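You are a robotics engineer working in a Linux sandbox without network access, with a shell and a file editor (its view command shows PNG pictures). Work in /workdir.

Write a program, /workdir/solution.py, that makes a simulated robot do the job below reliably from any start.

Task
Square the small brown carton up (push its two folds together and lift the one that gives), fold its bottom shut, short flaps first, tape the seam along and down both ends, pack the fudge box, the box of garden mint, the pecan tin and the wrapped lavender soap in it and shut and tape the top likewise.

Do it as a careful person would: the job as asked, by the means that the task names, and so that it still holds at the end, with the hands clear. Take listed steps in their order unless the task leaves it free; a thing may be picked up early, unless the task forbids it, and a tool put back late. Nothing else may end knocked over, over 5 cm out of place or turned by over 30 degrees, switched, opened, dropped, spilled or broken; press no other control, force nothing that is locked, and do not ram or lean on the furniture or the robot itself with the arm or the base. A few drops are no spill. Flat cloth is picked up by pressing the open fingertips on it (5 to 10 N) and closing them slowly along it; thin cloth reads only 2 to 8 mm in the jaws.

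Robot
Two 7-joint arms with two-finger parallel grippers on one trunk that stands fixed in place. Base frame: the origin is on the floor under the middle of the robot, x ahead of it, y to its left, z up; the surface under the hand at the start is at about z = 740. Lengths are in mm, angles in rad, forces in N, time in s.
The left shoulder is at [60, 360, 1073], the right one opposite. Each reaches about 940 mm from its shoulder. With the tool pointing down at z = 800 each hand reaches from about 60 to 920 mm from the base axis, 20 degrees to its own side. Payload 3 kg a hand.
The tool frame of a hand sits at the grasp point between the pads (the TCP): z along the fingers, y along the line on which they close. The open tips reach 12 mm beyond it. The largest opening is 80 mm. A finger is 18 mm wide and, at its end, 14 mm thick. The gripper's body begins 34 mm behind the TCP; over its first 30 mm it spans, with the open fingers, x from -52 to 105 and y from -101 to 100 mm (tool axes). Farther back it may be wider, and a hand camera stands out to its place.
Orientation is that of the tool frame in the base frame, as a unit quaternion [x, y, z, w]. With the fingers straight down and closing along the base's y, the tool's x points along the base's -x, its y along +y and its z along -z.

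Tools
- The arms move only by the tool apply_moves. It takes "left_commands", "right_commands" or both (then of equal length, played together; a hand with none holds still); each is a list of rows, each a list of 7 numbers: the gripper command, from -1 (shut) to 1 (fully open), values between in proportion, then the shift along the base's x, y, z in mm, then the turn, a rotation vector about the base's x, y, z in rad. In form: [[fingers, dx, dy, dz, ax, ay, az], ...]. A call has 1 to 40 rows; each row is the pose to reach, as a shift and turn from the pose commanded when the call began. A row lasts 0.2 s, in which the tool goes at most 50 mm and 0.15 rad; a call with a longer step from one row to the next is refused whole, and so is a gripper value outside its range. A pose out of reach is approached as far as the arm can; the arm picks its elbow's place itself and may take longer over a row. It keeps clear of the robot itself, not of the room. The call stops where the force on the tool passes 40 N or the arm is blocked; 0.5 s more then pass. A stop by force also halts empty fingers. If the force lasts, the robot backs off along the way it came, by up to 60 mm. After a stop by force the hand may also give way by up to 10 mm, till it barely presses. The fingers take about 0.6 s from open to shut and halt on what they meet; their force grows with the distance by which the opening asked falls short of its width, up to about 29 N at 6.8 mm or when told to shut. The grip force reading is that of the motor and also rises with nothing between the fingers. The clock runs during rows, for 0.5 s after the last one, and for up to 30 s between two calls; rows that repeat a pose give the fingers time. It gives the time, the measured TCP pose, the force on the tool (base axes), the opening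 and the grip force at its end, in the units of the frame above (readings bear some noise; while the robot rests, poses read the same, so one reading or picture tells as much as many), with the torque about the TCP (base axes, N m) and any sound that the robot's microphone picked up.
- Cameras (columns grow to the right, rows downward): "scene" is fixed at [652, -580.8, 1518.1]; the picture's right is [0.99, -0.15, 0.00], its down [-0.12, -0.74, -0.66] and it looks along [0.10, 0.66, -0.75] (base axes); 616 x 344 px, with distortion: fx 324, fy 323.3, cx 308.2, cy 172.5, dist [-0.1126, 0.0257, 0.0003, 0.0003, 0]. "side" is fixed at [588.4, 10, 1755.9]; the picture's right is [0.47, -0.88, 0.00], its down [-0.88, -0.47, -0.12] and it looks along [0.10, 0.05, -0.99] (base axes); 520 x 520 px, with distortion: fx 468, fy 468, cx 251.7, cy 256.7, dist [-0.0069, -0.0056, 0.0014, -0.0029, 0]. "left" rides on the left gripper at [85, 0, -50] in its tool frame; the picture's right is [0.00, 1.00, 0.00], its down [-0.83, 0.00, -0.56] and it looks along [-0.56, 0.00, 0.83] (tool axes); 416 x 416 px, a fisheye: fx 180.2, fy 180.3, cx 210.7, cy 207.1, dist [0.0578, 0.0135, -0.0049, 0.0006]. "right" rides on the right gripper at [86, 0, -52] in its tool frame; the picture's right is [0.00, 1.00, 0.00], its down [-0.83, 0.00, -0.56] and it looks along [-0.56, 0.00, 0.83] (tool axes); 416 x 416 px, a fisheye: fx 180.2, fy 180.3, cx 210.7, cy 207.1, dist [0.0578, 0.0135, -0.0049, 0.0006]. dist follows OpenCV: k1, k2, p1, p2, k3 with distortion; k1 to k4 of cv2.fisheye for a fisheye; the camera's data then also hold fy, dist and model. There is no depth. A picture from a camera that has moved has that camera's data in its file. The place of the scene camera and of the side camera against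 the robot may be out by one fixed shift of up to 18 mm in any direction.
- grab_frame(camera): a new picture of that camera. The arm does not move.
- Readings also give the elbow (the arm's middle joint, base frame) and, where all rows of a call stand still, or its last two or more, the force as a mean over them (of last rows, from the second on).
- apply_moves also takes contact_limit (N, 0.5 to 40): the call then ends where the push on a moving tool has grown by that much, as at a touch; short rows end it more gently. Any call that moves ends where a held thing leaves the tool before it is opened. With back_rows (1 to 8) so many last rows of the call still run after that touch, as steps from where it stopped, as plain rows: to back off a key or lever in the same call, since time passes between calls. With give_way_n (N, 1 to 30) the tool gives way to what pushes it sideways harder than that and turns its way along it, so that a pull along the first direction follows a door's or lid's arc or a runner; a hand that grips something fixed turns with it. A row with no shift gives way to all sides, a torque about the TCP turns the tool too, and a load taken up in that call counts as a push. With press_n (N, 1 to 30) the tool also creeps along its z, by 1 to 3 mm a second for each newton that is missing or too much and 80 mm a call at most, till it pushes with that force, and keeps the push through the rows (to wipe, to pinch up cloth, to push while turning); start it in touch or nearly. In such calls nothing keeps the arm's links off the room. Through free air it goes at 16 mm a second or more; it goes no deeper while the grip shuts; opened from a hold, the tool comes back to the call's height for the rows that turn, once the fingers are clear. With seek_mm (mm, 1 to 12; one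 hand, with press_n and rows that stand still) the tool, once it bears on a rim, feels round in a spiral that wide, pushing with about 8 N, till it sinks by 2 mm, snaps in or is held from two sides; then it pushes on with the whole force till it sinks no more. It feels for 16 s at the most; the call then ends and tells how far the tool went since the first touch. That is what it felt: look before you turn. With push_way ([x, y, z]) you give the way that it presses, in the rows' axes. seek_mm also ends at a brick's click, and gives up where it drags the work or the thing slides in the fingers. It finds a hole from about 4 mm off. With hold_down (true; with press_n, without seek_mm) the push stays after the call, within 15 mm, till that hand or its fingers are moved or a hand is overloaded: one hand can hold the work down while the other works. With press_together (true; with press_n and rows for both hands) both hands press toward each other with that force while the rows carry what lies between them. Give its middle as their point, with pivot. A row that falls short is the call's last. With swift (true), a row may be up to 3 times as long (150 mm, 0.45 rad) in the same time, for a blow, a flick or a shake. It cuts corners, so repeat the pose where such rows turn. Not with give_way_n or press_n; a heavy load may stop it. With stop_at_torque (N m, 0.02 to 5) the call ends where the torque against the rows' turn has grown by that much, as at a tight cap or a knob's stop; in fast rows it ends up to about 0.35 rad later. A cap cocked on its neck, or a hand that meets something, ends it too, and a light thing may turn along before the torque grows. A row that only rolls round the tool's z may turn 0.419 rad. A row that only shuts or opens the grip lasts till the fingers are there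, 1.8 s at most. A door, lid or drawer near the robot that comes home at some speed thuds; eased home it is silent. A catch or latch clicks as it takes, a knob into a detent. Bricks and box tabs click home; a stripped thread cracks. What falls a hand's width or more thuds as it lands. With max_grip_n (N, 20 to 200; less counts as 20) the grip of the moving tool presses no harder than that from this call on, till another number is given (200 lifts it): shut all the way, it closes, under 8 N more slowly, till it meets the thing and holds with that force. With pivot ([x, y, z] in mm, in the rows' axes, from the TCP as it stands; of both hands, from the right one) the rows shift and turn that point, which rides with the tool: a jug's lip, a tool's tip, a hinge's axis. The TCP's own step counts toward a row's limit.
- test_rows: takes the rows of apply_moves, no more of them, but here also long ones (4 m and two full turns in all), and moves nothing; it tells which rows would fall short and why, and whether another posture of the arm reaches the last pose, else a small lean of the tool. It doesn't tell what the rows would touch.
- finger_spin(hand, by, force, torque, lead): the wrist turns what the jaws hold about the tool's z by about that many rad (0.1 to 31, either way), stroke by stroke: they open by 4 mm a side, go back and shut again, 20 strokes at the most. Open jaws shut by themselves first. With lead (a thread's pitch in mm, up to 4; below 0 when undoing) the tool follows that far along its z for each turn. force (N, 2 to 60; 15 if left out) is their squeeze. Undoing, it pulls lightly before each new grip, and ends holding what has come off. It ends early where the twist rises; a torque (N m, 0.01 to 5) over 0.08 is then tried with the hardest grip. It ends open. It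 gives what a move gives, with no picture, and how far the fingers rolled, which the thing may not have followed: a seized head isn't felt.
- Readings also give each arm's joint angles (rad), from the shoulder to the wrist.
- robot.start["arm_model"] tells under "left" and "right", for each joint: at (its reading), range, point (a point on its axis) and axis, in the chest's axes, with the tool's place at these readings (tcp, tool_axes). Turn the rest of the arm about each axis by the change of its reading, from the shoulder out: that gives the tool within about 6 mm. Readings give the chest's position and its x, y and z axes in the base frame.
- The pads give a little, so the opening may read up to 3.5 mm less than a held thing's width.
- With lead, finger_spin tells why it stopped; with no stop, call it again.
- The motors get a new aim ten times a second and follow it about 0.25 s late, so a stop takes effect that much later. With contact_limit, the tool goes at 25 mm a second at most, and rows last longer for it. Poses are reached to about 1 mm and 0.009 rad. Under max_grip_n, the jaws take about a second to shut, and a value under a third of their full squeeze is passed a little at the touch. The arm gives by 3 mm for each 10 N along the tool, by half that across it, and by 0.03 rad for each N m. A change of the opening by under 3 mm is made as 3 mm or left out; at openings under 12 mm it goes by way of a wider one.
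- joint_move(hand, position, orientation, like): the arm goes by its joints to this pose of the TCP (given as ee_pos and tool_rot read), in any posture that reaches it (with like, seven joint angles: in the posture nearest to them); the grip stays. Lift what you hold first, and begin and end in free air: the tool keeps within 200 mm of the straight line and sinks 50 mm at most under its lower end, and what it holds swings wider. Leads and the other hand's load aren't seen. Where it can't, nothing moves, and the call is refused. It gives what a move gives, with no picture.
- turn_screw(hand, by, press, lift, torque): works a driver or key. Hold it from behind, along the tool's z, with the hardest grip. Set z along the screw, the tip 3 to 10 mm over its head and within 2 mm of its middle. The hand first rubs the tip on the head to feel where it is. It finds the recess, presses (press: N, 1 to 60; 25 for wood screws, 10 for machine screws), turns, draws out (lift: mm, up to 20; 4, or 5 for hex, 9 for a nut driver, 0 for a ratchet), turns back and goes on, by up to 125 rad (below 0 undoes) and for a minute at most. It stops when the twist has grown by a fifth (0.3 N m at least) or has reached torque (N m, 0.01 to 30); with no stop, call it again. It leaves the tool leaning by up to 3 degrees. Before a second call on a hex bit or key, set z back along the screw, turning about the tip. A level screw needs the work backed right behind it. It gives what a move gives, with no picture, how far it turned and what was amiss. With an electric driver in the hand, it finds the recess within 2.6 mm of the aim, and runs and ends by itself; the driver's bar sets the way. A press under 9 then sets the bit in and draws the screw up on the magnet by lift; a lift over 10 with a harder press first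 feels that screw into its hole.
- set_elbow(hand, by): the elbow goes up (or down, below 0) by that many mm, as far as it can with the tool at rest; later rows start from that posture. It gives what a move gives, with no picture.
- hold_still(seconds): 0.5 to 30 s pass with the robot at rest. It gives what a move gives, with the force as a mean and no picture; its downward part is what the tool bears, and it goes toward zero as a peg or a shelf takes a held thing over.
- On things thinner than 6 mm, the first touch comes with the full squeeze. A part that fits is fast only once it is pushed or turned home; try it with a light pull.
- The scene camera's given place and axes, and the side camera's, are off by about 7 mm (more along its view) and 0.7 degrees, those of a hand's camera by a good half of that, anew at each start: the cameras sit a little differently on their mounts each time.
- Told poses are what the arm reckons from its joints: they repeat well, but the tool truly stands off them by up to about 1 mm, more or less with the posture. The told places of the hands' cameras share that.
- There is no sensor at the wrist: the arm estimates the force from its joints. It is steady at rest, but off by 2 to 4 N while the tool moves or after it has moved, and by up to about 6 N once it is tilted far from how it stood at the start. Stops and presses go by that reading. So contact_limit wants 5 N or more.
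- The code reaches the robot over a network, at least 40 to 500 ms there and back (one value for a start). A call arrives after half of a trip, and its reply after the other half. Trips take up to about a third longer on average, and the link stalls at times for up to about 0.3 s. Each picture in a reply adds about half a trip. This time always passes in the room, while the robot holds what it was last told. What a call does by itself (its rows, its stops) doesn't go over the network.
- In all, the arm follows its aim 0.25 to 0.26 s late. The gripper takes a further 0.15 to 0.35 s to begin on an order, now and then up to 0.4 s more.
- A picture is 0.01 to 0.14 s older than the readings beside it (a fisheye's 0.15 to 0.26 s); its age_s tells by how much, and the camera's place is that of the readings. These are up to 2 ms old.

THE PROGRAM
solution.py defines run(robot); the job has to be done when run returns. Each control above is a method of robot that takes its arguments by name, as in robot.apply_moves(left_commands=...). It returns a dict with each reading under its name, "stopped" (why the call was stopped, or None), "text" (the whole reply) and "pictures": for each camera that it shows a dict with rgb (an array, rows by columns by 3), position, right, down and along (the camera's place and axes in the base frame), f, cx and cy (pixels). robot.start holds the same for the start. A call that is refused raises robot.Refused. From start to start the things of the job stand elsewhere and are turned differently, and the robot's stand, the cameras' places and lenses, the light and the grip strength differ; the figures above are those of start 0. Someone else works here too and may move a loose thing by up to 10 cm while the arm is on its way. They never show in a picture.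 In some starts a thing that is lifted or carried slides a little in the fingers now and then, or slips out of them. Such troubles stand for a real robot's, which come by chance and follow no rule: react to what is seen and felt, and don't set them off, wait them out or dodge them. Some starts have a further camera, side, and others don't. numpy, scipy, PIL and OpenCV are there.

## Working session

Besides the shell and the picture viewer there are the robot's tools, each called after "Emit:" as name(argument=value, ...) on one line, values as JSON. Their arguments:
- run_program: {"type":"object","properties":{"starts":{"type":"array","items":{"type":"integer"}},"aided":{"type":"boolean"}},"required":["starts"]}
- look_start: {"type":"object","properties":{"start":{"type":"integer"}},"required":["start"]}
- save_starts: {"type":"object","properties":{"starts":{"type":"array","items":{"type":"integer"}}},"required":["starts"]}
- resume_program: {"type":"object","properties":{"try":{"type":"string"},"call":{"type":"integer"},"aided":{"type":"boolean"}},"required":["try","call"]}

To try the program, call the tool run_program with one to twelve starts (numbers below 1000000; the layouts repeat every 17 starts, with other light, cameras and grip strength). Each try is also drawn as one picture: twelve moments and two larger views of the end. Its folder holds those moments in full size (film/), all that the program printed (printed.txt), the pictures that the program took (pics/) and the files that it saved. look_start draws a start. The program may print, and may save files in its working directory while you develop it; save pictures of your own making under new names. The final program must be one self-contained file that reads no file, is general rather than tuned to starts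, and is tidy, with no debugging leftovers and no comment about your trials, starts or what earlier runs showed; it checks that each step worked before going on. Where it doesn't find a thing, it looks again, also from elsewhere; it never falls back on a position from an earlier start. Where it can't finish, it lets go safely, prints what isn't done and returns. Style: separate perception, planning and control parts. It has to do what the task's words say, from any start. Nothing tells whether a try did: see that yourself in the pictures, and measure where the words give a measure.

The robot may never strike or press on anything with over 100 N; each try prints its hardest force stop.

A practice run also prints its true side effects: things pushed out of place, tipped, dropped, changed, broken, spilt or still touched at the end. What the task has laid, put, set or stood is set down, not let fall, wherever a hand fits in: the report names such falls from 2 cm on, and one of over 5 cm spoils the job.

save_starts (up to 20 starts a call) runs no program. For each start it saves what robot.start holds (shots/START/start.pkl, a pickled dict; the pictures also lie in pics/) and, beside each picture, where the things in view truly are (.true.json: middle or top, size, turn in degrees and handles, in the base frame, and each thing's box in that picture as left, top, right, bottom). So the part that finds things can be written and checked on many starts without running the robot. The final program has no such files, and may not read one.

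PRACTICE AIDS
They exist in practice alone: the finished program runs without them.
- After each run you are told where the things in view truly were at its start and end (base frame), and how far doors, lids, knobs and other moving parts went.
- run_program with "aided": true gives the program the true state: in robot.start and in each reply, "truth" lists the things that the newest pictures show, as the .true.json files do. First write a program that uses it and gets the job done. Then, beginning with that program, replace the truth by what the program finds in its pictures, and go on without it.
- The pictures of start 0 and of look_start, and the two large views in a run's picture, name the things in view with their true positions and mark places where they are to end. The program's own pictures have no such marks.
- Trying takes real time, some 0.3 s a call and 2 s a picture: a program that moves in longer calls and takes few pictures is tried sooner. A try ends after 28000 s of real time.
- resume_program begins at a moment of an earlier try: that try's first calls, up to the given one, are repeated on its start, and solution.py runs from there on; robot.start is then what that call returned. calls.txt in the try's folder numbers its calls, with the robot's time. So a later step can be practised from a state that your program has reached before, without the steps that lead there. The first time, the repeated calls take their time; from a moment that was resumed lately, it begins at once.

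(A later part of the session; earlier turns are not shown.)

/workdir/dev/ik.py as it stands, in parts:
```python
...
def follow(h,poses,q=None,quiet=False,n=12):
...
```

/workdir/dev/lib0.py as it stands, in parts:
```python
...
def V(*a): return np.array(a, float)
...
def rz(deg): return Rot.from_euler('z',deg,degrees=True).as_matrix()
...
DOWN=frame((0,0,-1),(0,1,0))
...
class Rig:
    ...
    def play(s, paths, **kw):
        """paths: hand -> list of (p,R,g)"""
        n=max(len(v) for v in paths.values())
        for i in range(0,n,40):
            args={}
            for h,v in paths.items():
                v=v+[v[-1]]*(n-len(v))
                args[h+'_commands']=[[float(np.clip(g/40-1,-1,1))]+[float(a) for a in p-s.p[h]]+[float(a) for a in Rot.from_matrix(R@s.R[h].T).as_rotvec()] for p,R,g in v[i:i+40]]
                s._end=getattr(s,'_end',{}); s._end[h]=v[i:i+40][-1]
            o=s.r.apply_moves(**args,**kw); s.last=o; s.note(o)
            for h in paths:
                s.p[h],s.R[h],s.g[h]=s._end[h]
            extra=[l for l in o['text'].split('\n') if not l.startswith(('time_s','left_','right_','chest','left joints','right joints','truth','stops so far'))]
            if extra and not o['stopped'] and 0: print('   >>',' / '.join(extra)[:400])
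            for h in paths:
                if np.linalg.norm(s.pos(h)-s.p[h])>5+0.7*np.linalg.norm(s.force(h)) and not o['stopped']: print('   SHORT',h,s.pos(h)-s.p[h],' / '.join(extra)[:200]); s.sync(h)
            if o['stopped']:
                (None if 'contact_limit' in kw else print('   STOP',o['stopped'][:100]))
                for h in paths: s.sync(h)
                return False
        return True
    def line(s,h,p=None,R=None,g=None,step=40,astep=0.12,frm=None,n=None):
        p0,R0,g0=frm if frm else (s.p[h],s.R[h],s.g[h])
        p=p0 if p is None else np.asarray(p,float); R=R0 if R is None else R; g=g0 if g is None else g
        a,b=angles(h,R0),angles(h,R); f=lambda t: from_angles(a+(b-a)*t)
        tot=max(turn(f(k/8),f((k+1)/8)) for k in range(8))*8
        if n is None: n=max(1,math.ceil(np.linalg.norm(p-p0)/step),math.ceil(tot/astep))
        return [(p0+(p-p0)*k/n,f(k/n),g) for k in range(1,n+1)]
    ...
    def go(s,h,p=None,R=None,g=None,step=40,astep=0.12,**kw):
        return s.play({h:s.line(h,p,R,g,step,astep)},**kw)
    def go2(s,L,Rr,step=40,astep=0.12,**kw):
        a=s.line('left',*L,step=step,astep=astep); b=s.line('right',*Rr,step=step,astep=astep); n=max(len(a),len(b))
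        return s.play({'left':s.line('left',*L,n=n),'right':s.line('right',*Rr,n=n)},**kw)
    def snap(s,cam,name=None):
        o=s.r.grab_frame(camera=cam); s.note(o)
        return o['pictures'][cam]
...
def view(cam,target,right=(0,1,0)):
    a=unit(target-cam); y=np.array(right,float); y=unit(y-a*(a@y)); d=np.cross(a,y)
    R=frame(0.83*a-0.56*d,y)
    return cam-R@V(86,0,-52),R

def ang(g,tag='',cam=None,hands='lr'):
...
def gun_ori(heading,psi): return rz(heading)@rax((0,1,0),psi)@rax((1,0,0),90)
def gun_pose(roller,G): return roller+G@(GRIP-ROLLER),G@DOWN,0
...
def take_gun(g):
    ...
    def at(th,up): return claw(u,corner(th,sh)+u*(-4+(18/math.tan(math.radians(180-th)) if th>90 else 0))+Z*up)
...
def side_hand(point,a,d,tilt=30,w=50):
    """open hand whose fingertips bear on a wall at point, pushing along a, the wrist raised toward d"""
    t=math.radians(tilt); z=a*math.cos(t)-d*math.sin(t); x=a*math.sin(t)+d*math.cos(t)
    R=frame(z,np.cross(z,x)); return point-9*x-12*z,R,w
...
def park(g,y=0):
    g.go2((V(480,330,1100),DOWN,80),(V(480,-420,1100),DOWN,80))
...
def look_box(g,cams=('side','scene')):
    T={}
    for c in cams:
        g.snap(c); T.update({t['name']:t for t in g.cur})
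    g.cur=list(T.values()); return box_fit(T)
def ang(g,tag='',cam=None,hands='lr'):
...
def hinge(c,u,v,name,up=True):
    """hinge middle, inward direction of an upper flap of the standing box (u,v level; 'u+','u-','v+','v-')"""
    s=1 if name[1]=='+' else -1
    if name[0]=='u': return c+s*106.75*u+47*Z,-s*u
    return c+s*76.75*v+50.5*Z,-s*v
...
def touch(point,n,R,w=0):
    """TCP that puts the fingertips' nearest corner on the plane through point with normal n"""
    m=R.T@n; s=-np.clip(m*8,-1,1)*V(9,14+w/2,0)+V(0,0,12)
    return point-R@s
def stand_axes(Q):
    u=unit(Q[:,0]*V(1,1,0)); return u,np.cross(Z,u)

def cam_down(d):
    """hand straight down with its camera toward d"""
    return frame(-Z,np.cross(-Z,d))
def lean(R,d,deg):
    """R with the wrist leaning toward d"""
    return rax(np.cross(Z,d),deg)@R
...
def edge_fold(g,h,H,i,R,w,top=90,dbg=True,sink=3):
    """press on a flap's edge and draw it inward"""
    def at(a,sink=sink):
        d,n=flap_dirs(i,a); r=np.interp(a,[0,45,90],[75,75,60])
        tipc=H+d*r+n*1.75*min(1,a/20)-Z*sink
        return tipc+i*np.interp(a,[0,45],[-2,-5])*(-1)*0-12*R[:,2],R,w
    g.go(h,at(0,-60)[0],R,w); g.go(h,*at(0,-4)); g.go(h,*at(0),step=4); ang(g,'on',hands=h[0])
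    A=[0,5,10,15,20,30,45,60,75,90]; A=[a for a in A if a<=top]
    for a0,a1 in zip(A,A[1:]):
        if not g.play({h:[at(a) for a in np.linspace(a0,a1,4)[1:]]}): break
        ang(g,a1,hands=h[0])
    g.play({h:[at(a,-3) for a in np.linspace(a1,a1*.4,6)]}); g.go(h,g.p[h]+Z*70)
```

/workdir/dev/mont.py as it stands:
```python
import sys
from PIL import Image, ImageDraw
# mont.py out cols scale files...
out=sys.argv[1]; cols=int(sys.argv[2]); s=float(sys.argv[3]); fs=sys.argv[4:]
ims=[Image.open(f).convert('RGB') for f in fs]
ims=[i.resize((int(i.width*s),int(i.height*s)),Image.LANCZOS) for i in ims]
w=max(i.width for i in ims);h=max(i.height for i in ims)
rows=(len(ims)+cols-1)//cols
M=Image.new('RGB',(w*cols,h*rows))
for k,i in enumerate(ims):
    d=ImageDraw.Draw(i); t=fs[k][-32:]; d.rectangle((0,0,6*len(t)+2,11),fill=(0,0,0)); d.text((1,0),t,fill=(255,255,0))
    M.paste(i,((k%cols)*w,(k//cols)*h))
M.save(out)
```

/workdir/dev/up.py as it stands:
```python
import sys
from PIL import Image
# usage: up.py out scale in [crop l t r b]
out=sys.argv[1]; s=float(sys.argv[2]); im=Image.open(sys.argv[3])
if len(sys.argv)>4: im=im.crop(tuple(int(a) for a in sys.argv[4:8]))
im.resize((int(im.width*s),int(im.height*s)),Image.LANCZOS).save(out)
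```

```bash
cd /workdir; tail -3 runs/040_start8/calls.txt | tr '\n' ';'; cat > dev/e9.py <<'EOF'
def run(robot):
    g=Rig(robot)
    g.go('left',V(480,330,1100),DOWN)
    for name in ('v-','v+'):
        c,Q,th=look_box(g); u,v=stand_axes(Q)
        H,i=hinge(c,u,v,name); edge_fold(g,'right',H,i,cam_down(-v),50,dbg=False); ang(g,'rest','side',hands='')
    park(g); c,Q,th=look_box(g); u,v=stand_axes(Q)
    a=u; half=108.5
    def hands(c,gap): return [side_hand(c+s*a*(half+gap),-s*a,Z,35,60) for s in (-1,1)]
    g.go2(*hands(c+Z*140,50)); g.go2(*hands(c,15)); g.go2(*hands(c,0),step=4); ang(g,'touch'); g.go2(*hands(c,-4),step=3); ang(g,'hold')
    g.go2(*hands(c+Z*25,-4),step=5); ang(g,'lift'); robot.hold_still(seconds=2); ang(g,'2s','side'); g.go2(*hands(c,-4),step=5); g.go2(*hands(c,15)); g.go2(*hands(c+Z*140,50)); park(g); ang(g,'free','side')
EOF
python3 - <<'EOF'
s=open('/workdir/dev/lib0.py').read()
s=s.replace("        ang(g,a1,hands=h[0])\n    g.play({h:[at(a,-3)","        if dbg or a1 in (30,90): ang(g,a1,hands=h[0])\n    g.play({h:[at(a,-3)")
open('/workdir/dev/lib0.py','w').write(s)
EOF
cat dev/lib0.py dev/e9.py > solution.py
```

```text
101 279.2 s apply_moves;102 280.2 s apply_moves;103 280.3 s grab_frame;
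```

Emit:
resume_program(try="040_start8", call=102, aided=true)

```text
start 8: the program crashed; ended at 335 s after 43 calls; force stops 0; side effects: none; picture: runs/041_start8/film.png
truly, at the start (base frame, mm): small brown carton middle [624.0, -102.0, 742.0], turned -88.0 degrees; fudge box middle [643.0, 136.0, 760.0], turned 53.0 degrees; small brown carton inside top [579.0, -103.0, 818.0], turned -88.0 degrees; box of garden mint middle [564.0, 197.0, 764.0], turned 53.0 degrees; pecan tin middle [702.0, 213.0, 763.0], turned 53.0 degrees; wrapped lavender soap middle [626.0, 271.0, 757.0], turned 53.0 degrees; small brown carton front bottom flap middle [535.0, -104.0, 742.0], turned to 0.0 degrees (shut 90.0, open 0.0); small brown carton left bottom flap middle [538.0, -74.0, 748.0], turned to 0.0 degrees (shut 90.0, open 0.0); small brown carton back bottom flap middle [539.0, -254.0, 751.0], turned to 0.0 degrees (shut 90.0, open 0.0); wooden gift tray middle [631.0, 202.0, 745.0], turned 53.0 degrees; small brown carton left wall middle [623.0, -71.0, 748.0], turned to 2.0 degrees (shut 90.0, open 0.0); small brown carton back wall middle [628.0, -251.0, 751.0], turned to 178.0 degrees (shut 90.0, open 0.0); small brown carton right bottom flap middle [543.0, -284.0, 744.0], turned to -0.0 degrees (shut 90.0, open 0.0); small brown carton right wall middle [628.0, -282.0, 744.0], turned to 2.0 degrees (shut 90.0, open 0.0); small brown carton left top flap middle [708.0, -69.0, 748.0], turned to 0.0 degrees (shut 90.0, open 0.0); small brown carton front top flap middle [712.0, -99.0, 742.0], turned to 0.0 degrees (shut 90.0, open 0.0)
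truly, at the end (base frame, mm): small brown carton middle [608.0, -179.0, 866.0], turned -41.0 degrees; fudge box middle [643.0, 136.0, 760.0], turned 53.0 degrees; small brown carton inside top [659.0, -121.0, 911.0], turned -41.0 degrees; box of garden mint middle [564.0, 197.0, 764.0], turned 53.0 degrees; pecan tin middle [702.0, 213.0, 763.0], turned 53.0 degrees; wrapped lavender soap middle [626.0, 271.0, 757.0], turned 53.0 degrees; small brown carton right bottom flap middle [712.0, -167.0, 915.0], turned to 87.6 degrees (shut 90.0, open 0.0); small brown carton left wall middle [580.0, -52.0, 866.0], turned to 88.8 degrees (shut 90.0, open 0.0); small brown carton left bottom flap middle [608.0, -77.0, 915.0], turned to 87.4 degrees (shut 90.0, open 0.0); small brown carton right wall middle [741.0, -193.0, 866.0], turned to 88.8 degrees (shut 90.0, open 0.0); small brown carton front bottom flap middle [625.0, -160.0, 945.0], turned to 42.4 degrees (shut 90.0, open 0.0); small brown carton back bottom flap middle [694.0, -86.0, 944.0], turned to 44.7 degrees (shut 90.0, open 0.0); small brown carton left top flap middle [580.0, -52.0, 782.0], turned to 0.0 degrees (shut 90.0, open 0.0); small brown carton right top flap middle [740.0, -193.0, 782.0], turned to -0.0 degrees (shut 90.0, open 0.0); small brown carton back wall middle [712.0, -65.0, 866.0], turned to 91.2 degrees (shut 90.0, open 0.0); small brown carton front top flap middle [609.0, -178.0, 778.0], turned to 1.3 degrees (shut 90.0, open 0.0)
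truly, parts that move: small brown carton front bottom flap turns from 90 (shut) to 0 (open) degrees: 0 at the start, -1.5 to 90.3 on the way, 42.4 at the end; small brown carton left bottom flap turns from 90 (shut) to 0 (open) degrees: 0 at the start, 0 to 148.3 on the way, 87.4 at the end; small brown carton back bottom flap turns from 90 (shut) to 0 (open) degrees: 0 at the start, -1.5 to 89.9 on the way, 44.7 at the end; small brown carton left wall turns from 90 (shut) to 0 (open) degrees: 2 at the start, 2 to 92.4 on the way, 88.8 at the end; small brown carton back wall turns from 90 (shut) to 0 (open) degrees: 178 at the start, 87.6 to 178 on the way, 91.2 at the end; small brown carton right bottom flap turns from 90 (shut) to 0 (open) degrees: -0 at the start, -0 to 148.3 on the way, 87.6 at the end; small brown carton right wall turns from 90 (shut) to 0 (open) degrees: 2 at the start, 2 to 92.4 on the way, 88.8 at the end; small brown carton left top flap turns from 90 (shut) to 0 (open) degrees: 0 at the start, 0 to 0 on the way, 0 at the end
d as far as the arm can: row 28 (row 28: the arm is stretched; short by 6.0 mm and 0.017 rad)
   SHORT right [-59.6 -34.9  18.2] right hand out of reach, approached as far as the arm can: row 28 (row 28: the arm is stretched; short by 6.0 mm and 0.017 rad)
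   SHORT left [-23.3  55.4 105. ] right hand out of reach, approached as far as the arm can: row 2 (row 2: the arm is stretched; short by 29.0 mm and 0.035 rad)
   SHORT right [-30.7 -47.7 131.9] right hand out of reach, approached as far as the arm can: row 2 (row 2: the arm is stretched; short by 29.0 mm and 0.035 rad)
   SHORT left [-29.7  54.6  87.5] right hand out of reach, approached as far as the arm can: row 6 (row 6: the arm is stretched; short by 4.0 mm and 0.0 rad)
   SHORT right [-18.5 -49.7 114.1] right hand out of reach, approached as far as the arm can: row 6 (row 6: the arm is stretched; short by 4.0 mm and 0.0 rad)
[touch] W88.8 B 87,88,42,45 T 0,0,1,? c[660,-122,866] u-41/0 v-90 |l [538,14,953] F[0,-1,-2] |r [734,-254,980] F[2,-2,3]
   SHORT left [-26.5  48.8  74.8] left hand out of reach, approached as far as the arm can: row 5 (row 5: joint 1, 6, 7 at its end (1 is at the shoulder); short by 4.0 mm and 0.017 rad)
   SHORT right [-15.1 -43.   91.8] left hand out of reach, approached as far as the arm can: row 5 (row 5: joint 1, 6, 7 at its end (1 is at the shoulder); short by 4.0 mm and 0.017 rad)
Traceback (most recent call last):
  File "solution.py", line 301, in run
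    g.go2(*hands(c+Z*140,50)); g.go2(*hands(c,15)); g.go2(*hands(c,0),step=4); ang(g,'touch'); g.go2(*hands(c,-4),step=3); ang(g,'hold')
                                                                                               ~~~~~^^^^^^^^^^^^^^^^^^^^^
  File "solution.py", line 75, in go2
    return s.play({'left':s.line('left',*L,n=n),'right':s.line('right',*Rr,n=n)},**kw)
           ~~~~~~^^^^^^^^^^^^^^^^^^^^^^^^^^^^^^^^^^^^^^^^^^^^^^^^^^^^^^^^^^^^^^^^^^^^^
  File "solution.py", line 46, in play
    o=s.r.apply_moves(**args,**kw); s.last=o; s.note(o)
Refused: row 1 steps farther than a row can; nothing moved
```

```bash
cd /workdir; sed -n '130,146p' runs/041_start8/calls.txt | tr '\n' ';'; head -8 runs/041_start8/printed.txt | cut -c1-170; cat > dev/t.py <<'EOF'
from ik import *
c=V(660,-122,866); hd=-41; u=rz(hd)@V(1,0,0); v=np.cross(Z,u); top=920
P=[(V(600,-400,1000),DOWN),gun_pose(V(700,-350,950),gun_ori(0,50))]
for pos,psi in (((108.5+12,-60),135),((108.5+12,-60),110),((108.5+12,0),110),((108.5,12),50),((0,12),50),((-108.5,12),50),((-120.5,0),0),((-120.5,-55),0),((-120.5,-55),45)):
    P.append(gun_pose(V(c[0],c[1],top)+u*pos[0]+Z*pos[1],gun_ori(hd,psi)))
follow('right',P)
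EOF
cd dev; python3 t.py | cut -c1-110
```

```text
130 311.9 s apply_moves;131 313.2 s apply_moves;132 314.4 s apply_moves;133 315.6 s apply_moves;134 316.8 s apply_moves;135 318.7 s apply_moves;136 319.7 s apply_moves;137 319.9 s grab_frame;138 322.6 s apply_moves;139 322.8 s grab_frame;140 322.9 s grab_frame;141 329.6 s apply_moves;142 330.8 s apply_moves;143 332.9 s apply_moves;144 334.8 s apply_moves;[on] W87.4 B 92,90,-1,-1 T 0,0,0,? c[659,-123,866] u-43/0 v-90 |r [607,-178,1005] F[1,0,5]
[30] W88.0 B 87,83,24,-1 T 0,0,-2,? c[661,-121,866] u-43/0 v-90 |r [632,-153,998] F[0,-2,11]
[90] W87.7 B 90,90,90,-1 T 0,?,9,-0 c[648,-135,868] u-43/-0 v-88 |r [648,-134,931] F[2,1,5]
[rest] W87.6 B 89,84,45,-1 T 0,?,2,? c[652,-129,866] u-43/-0 v-90
[on] W87.6 B 89,84,45,-1 T 0,0,?,0 c[653,-129,867] u-43/0 v-90 |r [705,-72,1004] F[0,-1,4]
[30] W88.7 B 88,85,43,19 T 0,0,?,-4 c[648,-134,866] u-43/-0 v-90 |r [681,-97,1000] F[-1,2,12]
[90] W89.5 B 90,90,42,90 T 0,?,0,4 c[668,-116,866] u-43/-0 v-90 |r [664,-116,930] F[0,0,2]
[rest] W88.8 B 87,88,42,45 T 0,?,1,1 c[660,-122,866] u-41/-0 v-90
right [ 600. -400. 1000.] err 0 0 q [0.08, 0.06, -0.15, 2.18, 0.01, 0.89, -0.08] margin 0.85 j4 elbow [ 162. -
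right [ 613. -348. 1102.] err 0 0 q [-0.34, 0.33, -0.05, 1.95, 1.33, 1.87, 0.13] margin 1.09 j4 elbow [ 228. -
right [ 861. -294.  960.] err 0 0 q [-0.63, 1.01, 0.79, 1.48, 1.58, 0.74, 1.41] margin 0.67 j7 elbow [ 335. -4
right [ 819. -257. 1011.] err 0 0 q [-0.79, 0.92, 1.02, 1.69, 1.64, 0.6, 0.88] margin 0.80 j2 elbow [ 305. -50
right [ 819. -257. 1071.] err 0 0 q [-0.83, 0.83, 1.08, 1.7, 1.62, 0.57, 0.98] margin 0.90 j2 elbow [ 289. -50
right [ 678. -135. 1084.] err 0 0 q [-0.94, 0.44, 1.24, 2.16, 2.24, 0.7, -0.41] margin 0.63 j5 elbow [ 216. -4
right [ 596.  -64. 1084.] err 0 0 q [-1.09, 0.3, 1.53, 2.34, 2.53, 0.75, -0.55] margin 0.33 j5 elbow [ 177. -4
right [ 514.    8. 1084.] err 1 0 q [-1.51, 0.15, 2.13, 2.47, 2.83, 0.81, -0.61] margin 0.03 j5 elbow [ 130. -
right [441.  71. 951.] err 0 0 q [-0.77, 1.53, 1.3, 2.47, 2.79, 0.88, -2.88] margin 0.08 j5 elbow [ 343. -522.
right [441.  71. 896.] err 0 0 q [-0.67, 1.41, 1.17, 2.44, 2.67, 0.97, -2.68] margin 0.20 j5 elbow [ 356. -496
right [ 495.   24. 1009.] err 3 1 q [-0.83, 0.72, 1.43, 2.48, 2.83, 0.87, -1.32] margin 0.03 j5 elbow [ 267. -
```

```bash
cd /workdir; cat >> dev/lib0.py <<'EOF'
def hold_flaps(g,c,u,v,at=-70,tilt=40,press=2):
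    top=c+Z*52.25+u*at; R=lean(cam_down(-u),-u,tilt); p=touch(top,Z,R,0); p-=v*((p-top)@v)
    g.go('left',p+Z*110,R,80); g.go('left',p+Z*50); g.go('left',p-Z*press,step=8)
EOF
cat > dev/e9.py <<'EOF'
def run(robot):
    g=Rig(robot); g.truth['blue tape gun']={'centre':[665,-482,769],'yaw':-3}
    c,Q,th=look_box(g); u,v=stand_axes(Q); hd=math.degrees(math.atan2(u[1],u[0]))
    hold_flaps(g,c,u,v); ang(g,'held','side',hands='l')
    g.snap('right'); take_gun(g)
    top=c+Z*52.25
    def at(a,z,psi): return gun_pose(top+u*a+Z*z,gun_ori(hd,psi))
    g.go('right',*at(175,60,60)); g.go('right',*at(150,-55,125)); ang(g,'near','scene')
    g.go('right',*at(122,-55,125),step=10); g.go('right',*at(118,-55,125),step=2); ang(g,'wall','scene')
    g.go('right',*at(118,-25,125),step=6); ang(g,'mid'); g.go('right',*at(118,0,125),step=6); ang(g,'edge','scene')
    g.play({'right':[at(108.5+9.5*math.cos(t),9.5*math.sin(t),125-75*t/1.571) for t in np.linspace(0,1.571,13)[1:]]}); ang(g,'over','scene')
    g.go('right',*at(85,9.5,50),step=6); ang(g,'top')
    g.go('left',g.p['left']+Z*30-u*20); ang(g,'let go'); g.go('left',V(480,330,1100),DOWN)
    g.go('right',*at(0,9.5,50),step=8); ang(g,'half',('side','scene'))
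    g.go('right',*at(-60,9.5,50),step=8); ang(g,'3/4',('side','scene'))
    print(g.last['text'][-300:]); print({t['name'] for t in g.cur if 'carton' not in t['name']})
EOF
cat dev/lib0.py dev/e9.py > solution.py; python3 - <<'EOF'
import json,glob
for f in glob.glob('/workdir/runs/019_start8/pics/*.json')[:1]: print(f)
EOF
grep -o "blue tape gun[^;]*;" -h /workdir/runs/*/printed.txt | head -2; grep -h "^shut" runs/011_start8/printed.txt | cut -c1-200
```

```text
/workdir/runs/019_start8/pics/037_side.json
shut gun c [-33.5  17.   -2. ] h [59.8  0.1 -1.7] yaw -3.0 tilt 0 [740.0, 798.0] F [ 0.8 -0.9  0. ] T [0.18, 0.28, -0.1] w 22.1
```

Emit:
resume_program(try="041_start8", call=138, aided=true)

```text
start 8: the program crashed; ended at 363 s after 23 calls; force stops 0; side effects: cp carton back bottom is still touched; cp carton front bottom is still touched; cp gun is still touched; picture: runs/042_start8/film.png
truly, at the start (base frame, mm): small brown carton middle [624.0, -102.0, 742.0], turned -88.0 degrees; fudge box middle [643.0, 136.0, 760.0], turned 53.0 degrees; small brown carton inside top [579.0, -103.0, 818.0], turned -88.0 degrees; box of garden mint middle [564.0, 197.0, 764.0], turned 53.0 degrees; pecan tin middle [702.0, 213.0, 763.0], turned 53.0 degrees; wrapped lavender soap middle [626.0, 271.0, 757.0], turned 53.0 degrees; small brown carton front bottom flap middle [535.0, -104.0, 742.0], turned to 0.0 degrees (shut 90.0, open 0.0); small brown carton left bottom flap middle [538.0, -74.0, 748.0], turned to 0.0 degrees (shut 90.0, open 0.0); small brown carton back bottom flap middle [539.0, -254.0, 751.0], turned to 0.0 degrees (shut 90.0, open 0.0); wooden gift tray middle [631.0, 202.0, 745.0], turned 53.0 degrees;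 small brown carton left wall middle [623.0, -71.0, 748.0], turned to 2.0 degrees (shut 90.0, open 0.0); small brown carton back wall middle [628.0, -251.0, 751.0], turned to 178.0 degrees (shut 90.0, open 0.0); small brown carton right bottom flap middle [543.0, -284.0, 744.0], turned to -0.0 degrees (shut 90.0, open 0.0); small brown carton right wall middle [628.0, -282.0, 744.0], turned to 2.0 degrees (shut 90.0, open 0.0); small brown carton left top flap middle [708.0, -69.0, 748.0], turned to 0.0 degrees (shut 90.0, open 0.0); small brown carton front top flap middle [712.0, -99.0, 742.0], turned to 0.0 degrees (shut 90.0, open 0.0)
truly, at the end (base frame, mm): small brown carton middle [609.0, -179.0, 866.0], turned -41.0 degrees; fudge box middle [643.0, 136.0, 760.0], turned 53.0 degrees; small brown carton inside top [659.0, -121.0, 911.0], turned -41.0 degrees; box of garden mint middle [564.0, 197.0, 764.0], turned 53.0 degrees; pecan tin middle [702.0, 213.0, 763.0], turned 53.0 degrees; wrapped lavender soap middle [626.0, 271.0, 757.0], turned 53.0 degrees; small brown carton left bottom flap middle [608.0, -77.0, 913.0], turned to 89.7 degrees (shut 90.0, open 0.0); blue tape gun middle [836.0, -279.0, 987.0], turned 141.0 degrees; small brown carton left wall middle [580.0, -51.0, 866.0], turned to 88.9 degrees (shut 90.0, open 0.0); small brown carton front bottom flap middle [634.0, -150.0, 917.0], turned to 89.4 degrees (shut 90.0, open 0.0); small brown carton back bottom flap middle [687.0, -94.0, 917.0], turned to 90.0 degrees (shut 90.0, open 0.0); small brown carton back wall middle [712.0, -65.0, 866.0], turned to 91.1 degrees (shut 90.0, open 0.0); small brown carton right bottom flap middle [712.0, -167.0, 913.0], turned to 89.7 degrees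 (shut 90.0, open 0.0); small brown carton left top flap middle [580.0, -51.0, 782.0], turned to 0.0 degrees (shut 90.0, open 0.0); small brown carton front top flap middle [609.0, -178.0, 778.0], turned to 1.1 degrees (shut 90.0, open 0.0); small brown carton back top flap middle [712.0, -66.0, 778.0], turned to 1.2 degrees (shut 90.0, open 0.0)
truly, parts that move: small brown carton front bottom flap turns from 90 (shut) to 0 (open) degrees: 0 at the start, -1.4 to 90.3 on the way, 89.4 at the end; small brown carton left bottom flap turns from 90 (shut) to 0 (open) degrees: 0 at the start, 0 to 92.3 on the way, 89.7 at the end; small brown carton back bottom flap turns from 90 (shut) to 0 (open) degrees: 0 at the start, -1.4 to 90 on the way, 90 at the end; small brown carton left wall turns from 90 (shut) to 0 (open) degrees: 2 at the start, 2 to 89.8 on the way, 88.9 at the end; small brown carton back wall turns from 90 (shut) to 0 (open) degrees: 178 at the start, 90.2 to 178 on the way, 91.1 at the end; small brown carton right bottom flap turns from 90 (shut) to 0 (open) degrees: -0 at the start, -0 to 94.3 on the way, 89.7 at the end; small brown carton right wall turns from 90 (shut) to 0 (open) degrees: 2 at the start, 2 to 89.8 on the way, 88.9 at the end; small brown carton left top flap turns from 90 (shut) to 0 (open) degrees: 0 at the start, 0 to 0 on the way, 0 at the end
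 [733.0, 1012.0] F [ 3.1 -1.6 -2.7] T [0.05, 0.54, -0.14] w 22.1
up gun c [-31.5  18.6  -0.7] h [62.   0.1 -0.7] yaw -4.0 tilt 90 [790.0, 1106.0] F [ 1.6 -2.4 -3. ] T [0.03, 0.45, -0.22] w 22.1
   SHORT right [-8.7  7.4 16. ] right hand out of reach, approached as far as the arm can: row 1 (row 1: joint 2, 7 at its end (1 is at the shoulder); short by 4.0 mm and 0.07 rad)
[near] W88.9 B 89,89,83,84 T 0,?,1,? c[660,-122,866] u-41/-0 v-90 |l [607,-76,938] F[0,1,9] |r [859,-294,1003] F[1,2,-4]
   SHORT right [ 9.8 -8.4 16.5] right hand out of reach, approached as far as the arm can: row 1 (row 1: joint 2, 7 at its end (1 is at the shoulder); short by 4.0 mm and 0.052 rad)
   SHORT right [10.3 -9.4 16.4] right hand out of reach, approached as far as the arm can: row 3 (row 3: joint 2, 7 at its end (1 is at the shoulder); short by 4.0 mm and 0.052 rad) / heard: rip
[wall] W88.9 B 90,90,89,89 T 0,?,1,1 c[660,-122,866] u-41/-0 v-90 |l [607,-76,934] F[1,-1,4] |r [854,-290,1003] F[0,0,0]
   SHORT right [ 7.8 -6.7 -7.5] right hand out of reach, approached as far as the arm can: row 2 (row 2: joint 2, 7 at its end (1 is at the shoulder); short by 3.0 mm and 0.105 rad)
[mid] W88.9 B 90,90,89,90 T 0,?,1,1 c[660,-122,866] u-41/-0 v-90 |l [607,-76,934] F[1,-1,3] |r [851,-287,1009] F[2,-1,0]
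   SHORT right [  4.   -4.2 -21.1] right hand out of reach, approached as far as the arm can: row 3 (row 3: joint 2, 7 at its end (1 is at the shoulder); short by 3.0 mm and 0.052 rad)
[edge] W88.9 B 90,90,89,90 T 0,?,1,1 c[660,-122,866] u-41/-0 v-90 |l [607,-76,934] F[1,-1,4] |r [847,-285,1020] F[2,0,1]
Traceback (most recent call last):
  File "solution.py", line 305, in run
    g.play({'right':[at(108.5+9.5*math.cos(t),9.5*math.sin(t),125-75*t/1.571) for t in np.linspace(0,1.571,13)[1:]]}); ang(g,'over','scene')
    ~~~~~~^^^^^^^^^^^^^^^^^^^^^^^^^^^^^^^^^^^^^^^^^^^^^^^^^^^^^^^^^^^^^^^^^^^^^^^^^^^^^^^^^^^^^^^^^^^^^^^^^^^^^^^^^^^
  File "solution.py", line 46, in play
    o=s.r.apply_moves(**args,**kw); s.last=o; s.note(o)
Refused: row 1 steps farther than a row can; nothing moved
```

```bash
cd /workdir; ls runs/042_start8/pics/*.png | tail -4; python3 dev/mont.py v/a.png 2 1.3 $(ls runs/042_start8/pics/*scene.png | tail -2); python3 dev/up.py v/b.png 1 runs/042_start8/film.png 0 600 1280 1000
```

```text
runs/042_start8/pics/180_right.png
runs/042_start8/pics/190_scene.png
runs/042_start8/pics/193_scene.png
runs/042_start8/pics/196_scene.png
```

View /workdir/v/a.png

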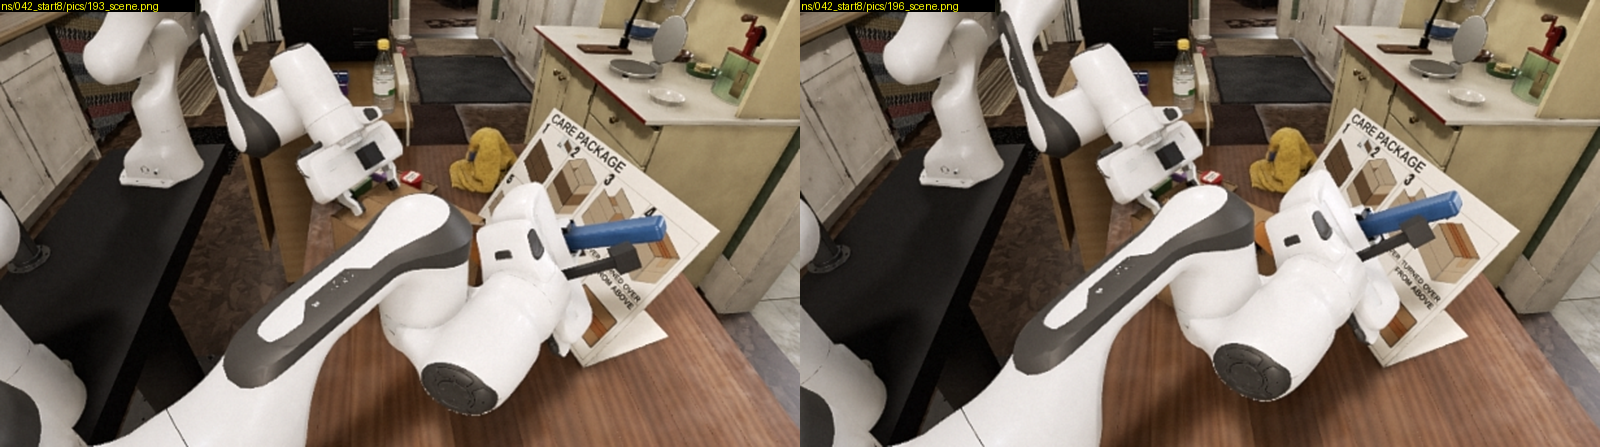

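```bash
cd /workdir; python3 - <<'EOF'
s=open('/workdir/dev/lib0.py').read()
s=s.replace("            if extra and not o['stopped'] and 0: print('   >>',' / '.join(extra)[:400])","            if any('heard' in l for l in extra): print('   ',[l for l in extra if 'heard' in l][0][:100])")
s=s.replace('''        for i in range(0,n,40):
            args={}''','''        for h in paths:
            k=len(s.line(h,*paths[h][0],step=48,astep=0.145))
            if k>1: paths={a:s.line(a,*paths[a][0],n=k)+paths[a][1:] for a in paths}
        n=max(len(v) for v in paths.values())
        for i in range(0,n,40):
            args={}''')
s+='''
def carry(g,h,c,u,v,name,c2,hd2,cam):
    H,i=hinge(c,u,v,name); R=cam_down(cam); hd=math.degrees(math.atan2(u[1],u[0]))
    g.go(h,H+Z*130,R,40); g.go(h,H+Z*58,step=20); g.go(h,g=0)
    Y=rz(hd2-hd); g.go(h,V(c2[0],c2[1],c[2])+Y@(H+Z*60-c),Y@R,step=15,astep=.06)
    g.go(h,g.p[h]-Z*2); g.go(h,g=40); g.go(h,g.p[h]+Z*80)
def jn(g,h='right'): print('     q',np.round(g.last[h+'_joint angles'],2).tolist(),'elbow',np.round(g.last[h+'_elbow']).tolist())
'''
open('/workdir/dev/lib0.py','w').write(s)
EOF
cat > dev/e9.py <<'EOF'
def run(robot):
    g=Rig(robot); g.truth['blue tape gun']={'centre':[665,-482,769],'yaw':-3}
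    c,Q,th=look_box(g); u,v=stand_axes(Q); g.go('left',V(480,330,1100),DOWN)
    carry(g,'right',c,u,v,'v-',(620,-110),-10,-u)
    for name in ('v-','v+'):
        c,Q,th=look_box(g); u,v=stand_axes(Q)
        H,i=hinge(c,u,v,name); edge_fold(g,'right',H,i,cam_down(-v),50,dbg=False)
    park(g); c,Q,th=look_box(g); u,v=stand_axes(Q); hd=math.degrees(math.atan2(u[1],u[0])); ang(g,'ready',hands=''); print('MARK',g.last['time_s'])
    hold_flaps(g,c,u,v,press=5); ang(g,'held','side',hands='l')
    g.snap('right'); take_gun(g); jn(g)
    top=c+Z*52.25
    def at(a,z,psi): return gun_pose(top+u*a+Z*z,gun_ori(hd,psi))
    g.go('right',*at(175,60,60)); jn(g); g.go('right',*at(140,-55,95)); ang(g,'near'); jn(g)
    for a in (126,122,119,116): g.go('right',*at(a,-55,95),step=3); ang(g,a,hands='r')
    g.snap('scene'); g.go('right',*at(116,-25,95),step=6); ang(g,'mid'); g.go('right',*at(116,0,95),step=6); ang(g,'edge','scene')
    g.play({'right':[at(108.5+8*math.cos(t),8*math.sin(t),95-40*t/1.571) for t in np.linspace(0,1.571,9)[1:]]}); ang(g,'over','scene')
    g.go('right',*at(85,8,55),step=6); ang(g,'top')
    g.go('left',g.p['left']+Z*30-u*20); ang(g,'let go'); g.go('left',*view(top+V(0,230,120),top,(-1,0,0))); g.snap('left')
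    g.go('right',*at(0,8,55),step=8); ang(g,'half','left',hands='r')
    g.go('right',*at(-90,8,55),step=8); ang(g,'end',('left','scene'),hands='r'); jn(g)
EOF
cat dev/lib0.py dev/e9.py > solution.py
```

```text
(no output)
```

Emit:
resume_program(try="040_start8", call=102, aided=true)

```text
start 8: the program ran to its end; ended at 385 s after 76 calls; force stops 0; side effects: cp gun is still touched; picture: runs/043_start8/film.png
truly, at the start (base frame, mm): small brown carton middle [624.0, -102.0, 742.0], turned -88.0 degrees; fudge box middle [643.0, 136.0, 760.0], turned 53.0 degrees; small brown carton inside top [579.0, -103.0, 818.0], turned -88.0 degrees; box of garden mint middle [564.0, 197.0, 764.0], turned 53.0 degrees; pecan tin middle [702.0, 213.0, 763.0], turned 53.0 degrees; wrapped lavender soap middle [626.0, 271.0, 757.0], turned 53.0 degrees; small brown carton front bottom flap middle [535.0, -104.0, 742.0], turned to 0.0 degrees (shut 90.0, open 0.0); small brown carton left bottom flap middle [538.0, -74.0, 748.0], turned to 0.0 degrees (shut 90.0, open 0.0); small brown carton back bottom flap middle [539.0, -254.0, 751.0], turned to 0.0 degrees (shut 90.0, open 0.0); wooden gift tray middle [631.0, 202.0, 745.0], turned 53.0 degrees; small brown carton left wall middle [623.0, -71.0, 748.0], turned to 2.0 degrees (shut 90.0, open 0.0); small brown carton back wall middle [628.0, -251.0, 751.0], turned to 178.0 degrees (shut 90.0, open 0.0); small brown carton right bottom flap middle [543.0, -284.0, 744.0], turned to -0.0 degrees (shut 90.0, open 0.0); small brown carton right wall middle [628.0, -282.0, 744.0], turned to 2.0 degrees (shut 90.0, open 0.0); small brown carton left top flap middle [708.0, -69.0, 748.0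], turned to 0.0 degrees (shut 90.0, open 0.0); small brown carton front top flap middle [712.0, -99.0, 742.0], turned to 0.0 degrees (shut 90.0, open 0.0)
truly, at the end (base frame, mm): small brown carton middle [604.0, -179.0, 866.0], turned -10.0 degrees; fudge box middle [643.0, 136.0, 760.0], turned 53.0 degrees; small brown carton inside top [617.0, -103.0, 911.0], turned -10.0 degrees; box of garden mint middle [564.0, 197.0, 764.0], turned 53.0 degrees; pecan tin middle [702.0, 213.0, 763.0], turned 53.0 degrees; wrapped lavender soap middle [626.0, 271.0, 757.0], turned 53.0 degrees; blue tape gun middle [491.0, -86.0, 1072.0], turned -10.0 degrees; small brown carton back wall middle [632.0, -28.0, 866.0], turned to 91.1 degrees (shut 90.0, open 0.0); small brown carton back bottom flap middle [626.0, -66.0, 917.0], turned to 90.3 degrees (shut 90.0, open 0.0); small brown carton left bottom flap middle [550.0, -93.0, 913.0], turned to 90.0 degrees (shut 90.0, open 0.0); small brown carton right bottom flap middle [686.0, -114.0, 913.0], turned to 90.0 degrees (shut 90.0, open 0.0); small brown carton left wall middle [512.0, -86.0, 866.0], turned to 88.9 degrees (shut 90.0, open 0.0); small brown carton back top flap middle [631.0, -31.0, 778.0], turned to 5.1 degrees (shut 90.0, open 0.0); small brown carton front bottom flap middle [610.0, -141.0, 917.0], turned to 90.3 degrees (shut 90.0, open 0.0); small brown carton right wall middle [723.0, -121.0, 866.0], turned to 88.9 degrees (shut 90.0, open 0.0); small brown carton left top flap middle [512.0, -86.0, 781.0], turned to 0.0 degrees (shut 90.0, open 0.0)
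truly, parts that move: small brown carton front bottom flap turns from 90 (shut) to 0 (open) degrees: 0 at the start, -1.4 to 90.3 on the way, 90.3 at the end; small brown carton left bottom flap turns from 90 (shut) to 0 (open) degrees: 0 at the start, 0 to 92.3 on the way, 90 at the end; small brown carton back bottom flap turns from 90 (shut) to 0 (open) degrees: 0 at the start, -1.4 to 90.3 on the way, 90.3 at the end; small brown carton left wall turns from 90 (shut) to 0 (open) degrees: 2 at the start, 2 to 89.7 on the way, 88.9 at the end; small brown carton back wall turns from 90 (shut) to 0 (open) degrees: 178 at the start, 90.3 to 178 on the way, 91.1 at the end; small brown carton right bottom flap turns from 90 (shut) to 0 (open) degrees: -0 at the start, -0 to 94.3 on the way, 90 at the end; small brown carton right wall turns from 90 (shut) to 0 (open) degrees: 2 at the start, 2 to 89.7 on the way, 88.9 at the end; small brown carton left top flap turns from 90 (shut) to 0 (open) degrees: 0 at the start, 0 to 0 on the way, 0 at the end
5,45,-1 T 0,0,?,1 c[616,-118,867] u-11/-0 v-90 |r [631,-42,1005] F[-1,-1,4]
[30] W88.9 B 87,85,44,23 T 0,0,?,-2 c[615,-122,866] u-11/-0 v-90 |r [624,-77,999] F[0,-1,12]
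[90] W89.5 B 90,90,44,90 T 0,?,0,5 c[620,-100,866] u-11/-0 v-90 |r [619,-102,930] F[-1,-2,5]
[ready] W88.9 B 88,88,44,45 T ?,?,1,? c[617,-110,866] u-9/0 v-90
MARK 337.9
[held] W89.0 B 90,90,86,87 T 0,?,1,2 c[617,-109,866] u-10/-0 v-90 |l [547,-99,936] F[0,1,14]
shut gun c [-33.6  17.7  -0.9] h [59.7  0.  -1.5] yaw -3.0 tilt 0 [740.0, 798.0] F [-0.5  0.1  0.9] T [0.21, 0.23, 0.08] w 22.1
half gun c [-32.8  17.7  -1.2] h [60.8  0.6 -0.3] yaw -15.0 tilt 59 [733.0, 1011.0] F [ 1.9 -1.7 -2.1] T [0.16, 0.49, -0.17] w 22.1
up gun c [-33.1  17.8  -1.3] h [61.3  0.6 -0.3] yaw -4.0 tilt 90 [789.0, 1104.0] F [ 1.6 -1.8 -2.6] T [-0.08, 0.71, -0.25] w 22.1
     q [-0.81, 1.18, 0.38, 0.96, 0.97, 1.92, 0.33] elbow [305.0, -571.0, 1123.0]
     q [-0.5, 0.49, 0.7, 1.74, 1.47, 1.14, 0.46] elbow [266.0, -411.0, 1321.0]
[near] W88.9 B 90,90,88,89 T 0,?,1,? c[617,-109,866] u-10/-0 v-90 |l [548,-99,934] F[-1,0,11] |r [801,-138,1032] F[1,-3,-2]
     q [-0.35, 0.86, 0.59, 1.43, 1.34, 1.15, 1.03] elbow [342.0, -416.0, 1227.0]
[126] W88.9 B 90,90,88,89 T 0,?,1,? c[617,-109,866] u-10/-0 v-90 |r [787,-135,1033] F[4,-2,-2]
[122] W88.9 B 90,90,88,89 T 0,?,1,? c[617,-109,866] u-10/-0 v-90 |r [783,-134,1033] F[4,-1,-2]
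[119] W88.9 B 90,90,88,89 T 0,?,1,? c[617,-109,866] u-10/-0 v-90 |r [781,-135,1033] F[5,-1,-1]
[116] W88.9 B 90,90,88,89 T 0,?,1,? c[617,-109,866] u-10/-0 v-90 |r [778,-134,1032] F[6,-2,-2]
[mid] W88.9 B 90,90,88,89 T 0,?,1,1 c[617,-109,866] u-10/-0 v-90 |l [548,-99,934] F[-1,1,11] |r [777,-133,1062] F[5,-4,-3]
[edge] W88.9 B 90,90,89,90 T 0,?,1,1 c[617,-109,866] u-10/-0 v-90 |l [548,-99,934] F[-1,1,11] |r [778,-134,1088] F[5,-3,-3]
    heard: rip
[over] W88.9 B 90,90,89,90 T 0,?,1,1 c[617,-109,866] u-10/-0 v-90 |l [547,-99,934] F[-1,1,11] |r [653,-113,1087] F[6,-2,-1]
[top] W88.9 B 90,90,90,90 T 0,?,1,1 c[617,-109,866] u-10/-0 v-90 |l [548,-99,934] F[-1,0,9] |r [629,-108,1088] F[2,-2,4]
[let go] W88.9 B 90,90,90,90 T 0,?,1,2 c[617,-109,867] u-9/-0 v-90 |l [528,-95,958] F[1,1,-1] |r [629,-108,1088] F[1,-1,5]
    heard: rip, rip
[half] W88.9 B 90,90,90,90 T 0,?,?,5 c[618,-103,866] u-10/-0 v-90 |r [545,-94,1088] F[3,-2,6]
    heard: rip, rip
[end] W88.9 B 90,90,90,90 T 0,?,?,5 c[618,-103,866] u-9/-0 v-90 |r [457,-80,1088] F[3,-2,6]
     q [-0.56, -0.32, 0.8, 2.68, 2.0, 1.5, 0.08] elbow [54.0, -287.0, 1391.0]
```

```bash
cd /workdir; tail -22 runs/043_start8/calls.txt | tr '\n' ';'; python3 dev/mont.py v/a.png 3 1.25 $(ls runs/043_start8/pics/*left.png | tail -3)
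```

```text
157 355.2 s apply_moves;158 358.2 s apply_moves;159 360.0 s apply_moves;160 361.6 s apply_moves;161 362.7 s apply_moves;162 363.5 s apply_moves;163 364.5 s apply_moves;164 364.7 s grab_frame;165 366.4 s apply_moves;166 368.1 s apply_moves;167 368.2 s grab_frame;168 370.4 s apply_moves;169 370.6 s grab_frame;170 372.1 s apply_moves;171 372.9 s apply_moves;172 378.5 s apply_moves;173 378.7 s grab_frame;174 381.5 s apply_moves;175 381.6 s grab_frame;176 384.7 s apply_moves;177 384.8 s grab_frame;178 385.0 s grab_frame;
```

View /workdir/v/a.png

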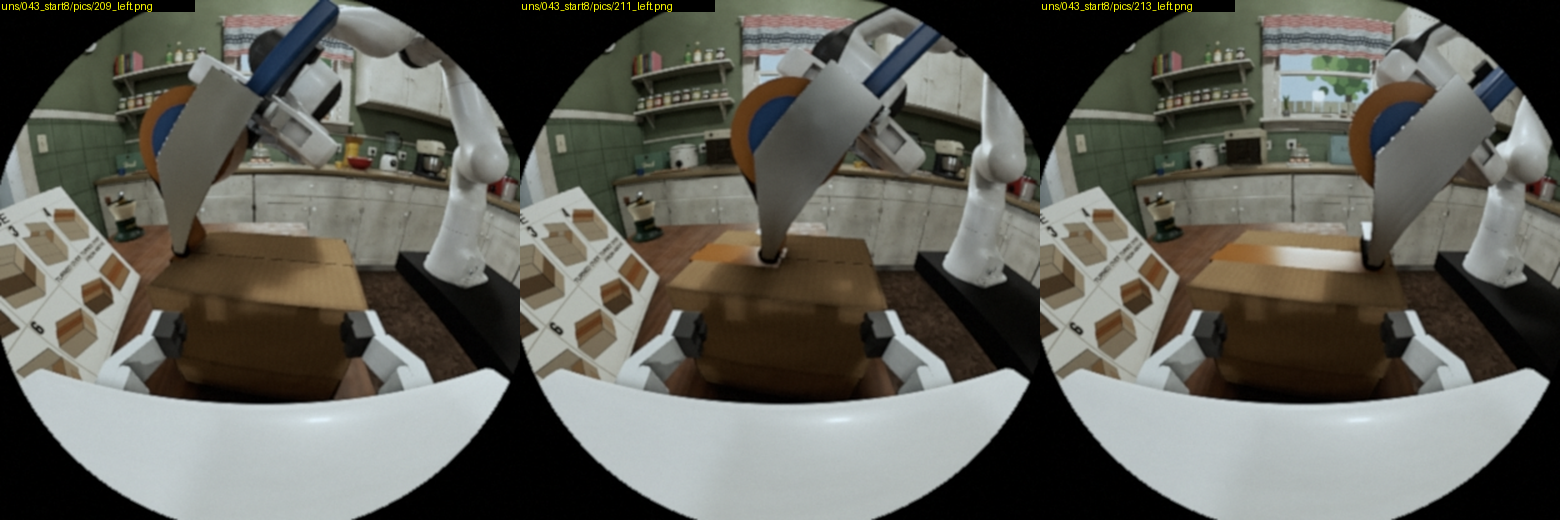

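```bash
cd /workdir; cat > dev/e9.py <<'EOF'
def run(robot):
    g=Rig(robot); g.g['right']=0
    c,Q,th=look_box(g,('left','scene','side')); u,v=stand_axes(Q); hd=math.degrees(math.atan2(u[1],u[0]))
    top=c+Z*52.25
    def at(a,z,psi): return gun_pose(top+u*a+Z*z,gun_ori(hd,psi))
    g.go('right',*at(-90,8,55))
    R=lean(cam_down(v),v,30); p=touch(top+u*40+v*45,Z,R,0)
    g.go('left',p+Z*60+v*60,R,40); g.go('left',p+Z*15); g.go('left',p-Z*4,step=5); ang(g,'hold')
    g.go('right',*at(-108.5,8,50),step=5)
    g.play({'right':[at(-108.5-8*math.sin(t),8*math.cos(t),50-40*t/1.571) for t in np.linspace(0,1.571,9)[1:]]}); ang(g,'over','left')
    g.go('right',*at(-116.5,-30,10),step=5); ang(g,'-30'); g.go('right',*at(-116.5,-60,10),step=5); ang(g,'-60'); jn(g)
    for psi in (30,45,52,59,66):
        rel=math.radians(psi+90); blade=-(12*math.sin(rel)*1+26*math.cos(rel))
        g.go('right',*at(-108.5-max(8,blade-4),-60,psi)); ang(g,'psi%d'%psi,hands='r')
    g.go('right',*at(-135,-60,66),step=5); ang(g,'off20'); g.go('right',*at(-175,-50,66),step=8); ang(g,'off60'); g.snap('scene')
    g.go('right',*at(-220,100,66)); ang(g,'away'); g.go('right',*gun_pose(V(600,-380,950),gun_ori(0,55)))
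    g.go('left',g.p['left']+Z*100,g=80); ang(g,'free',('side','scene'),hands='')
    g.go('left',*view(top-u*260+Z*110+v*60,top-u*108-Z*30,v)); g.snap('left'); g.go('left',V(480,330,1100),DOWN); g.snap('side')
EOF
cat dev/lib0.py dev/e9.py > solution.py
```

```text
(no output)
```

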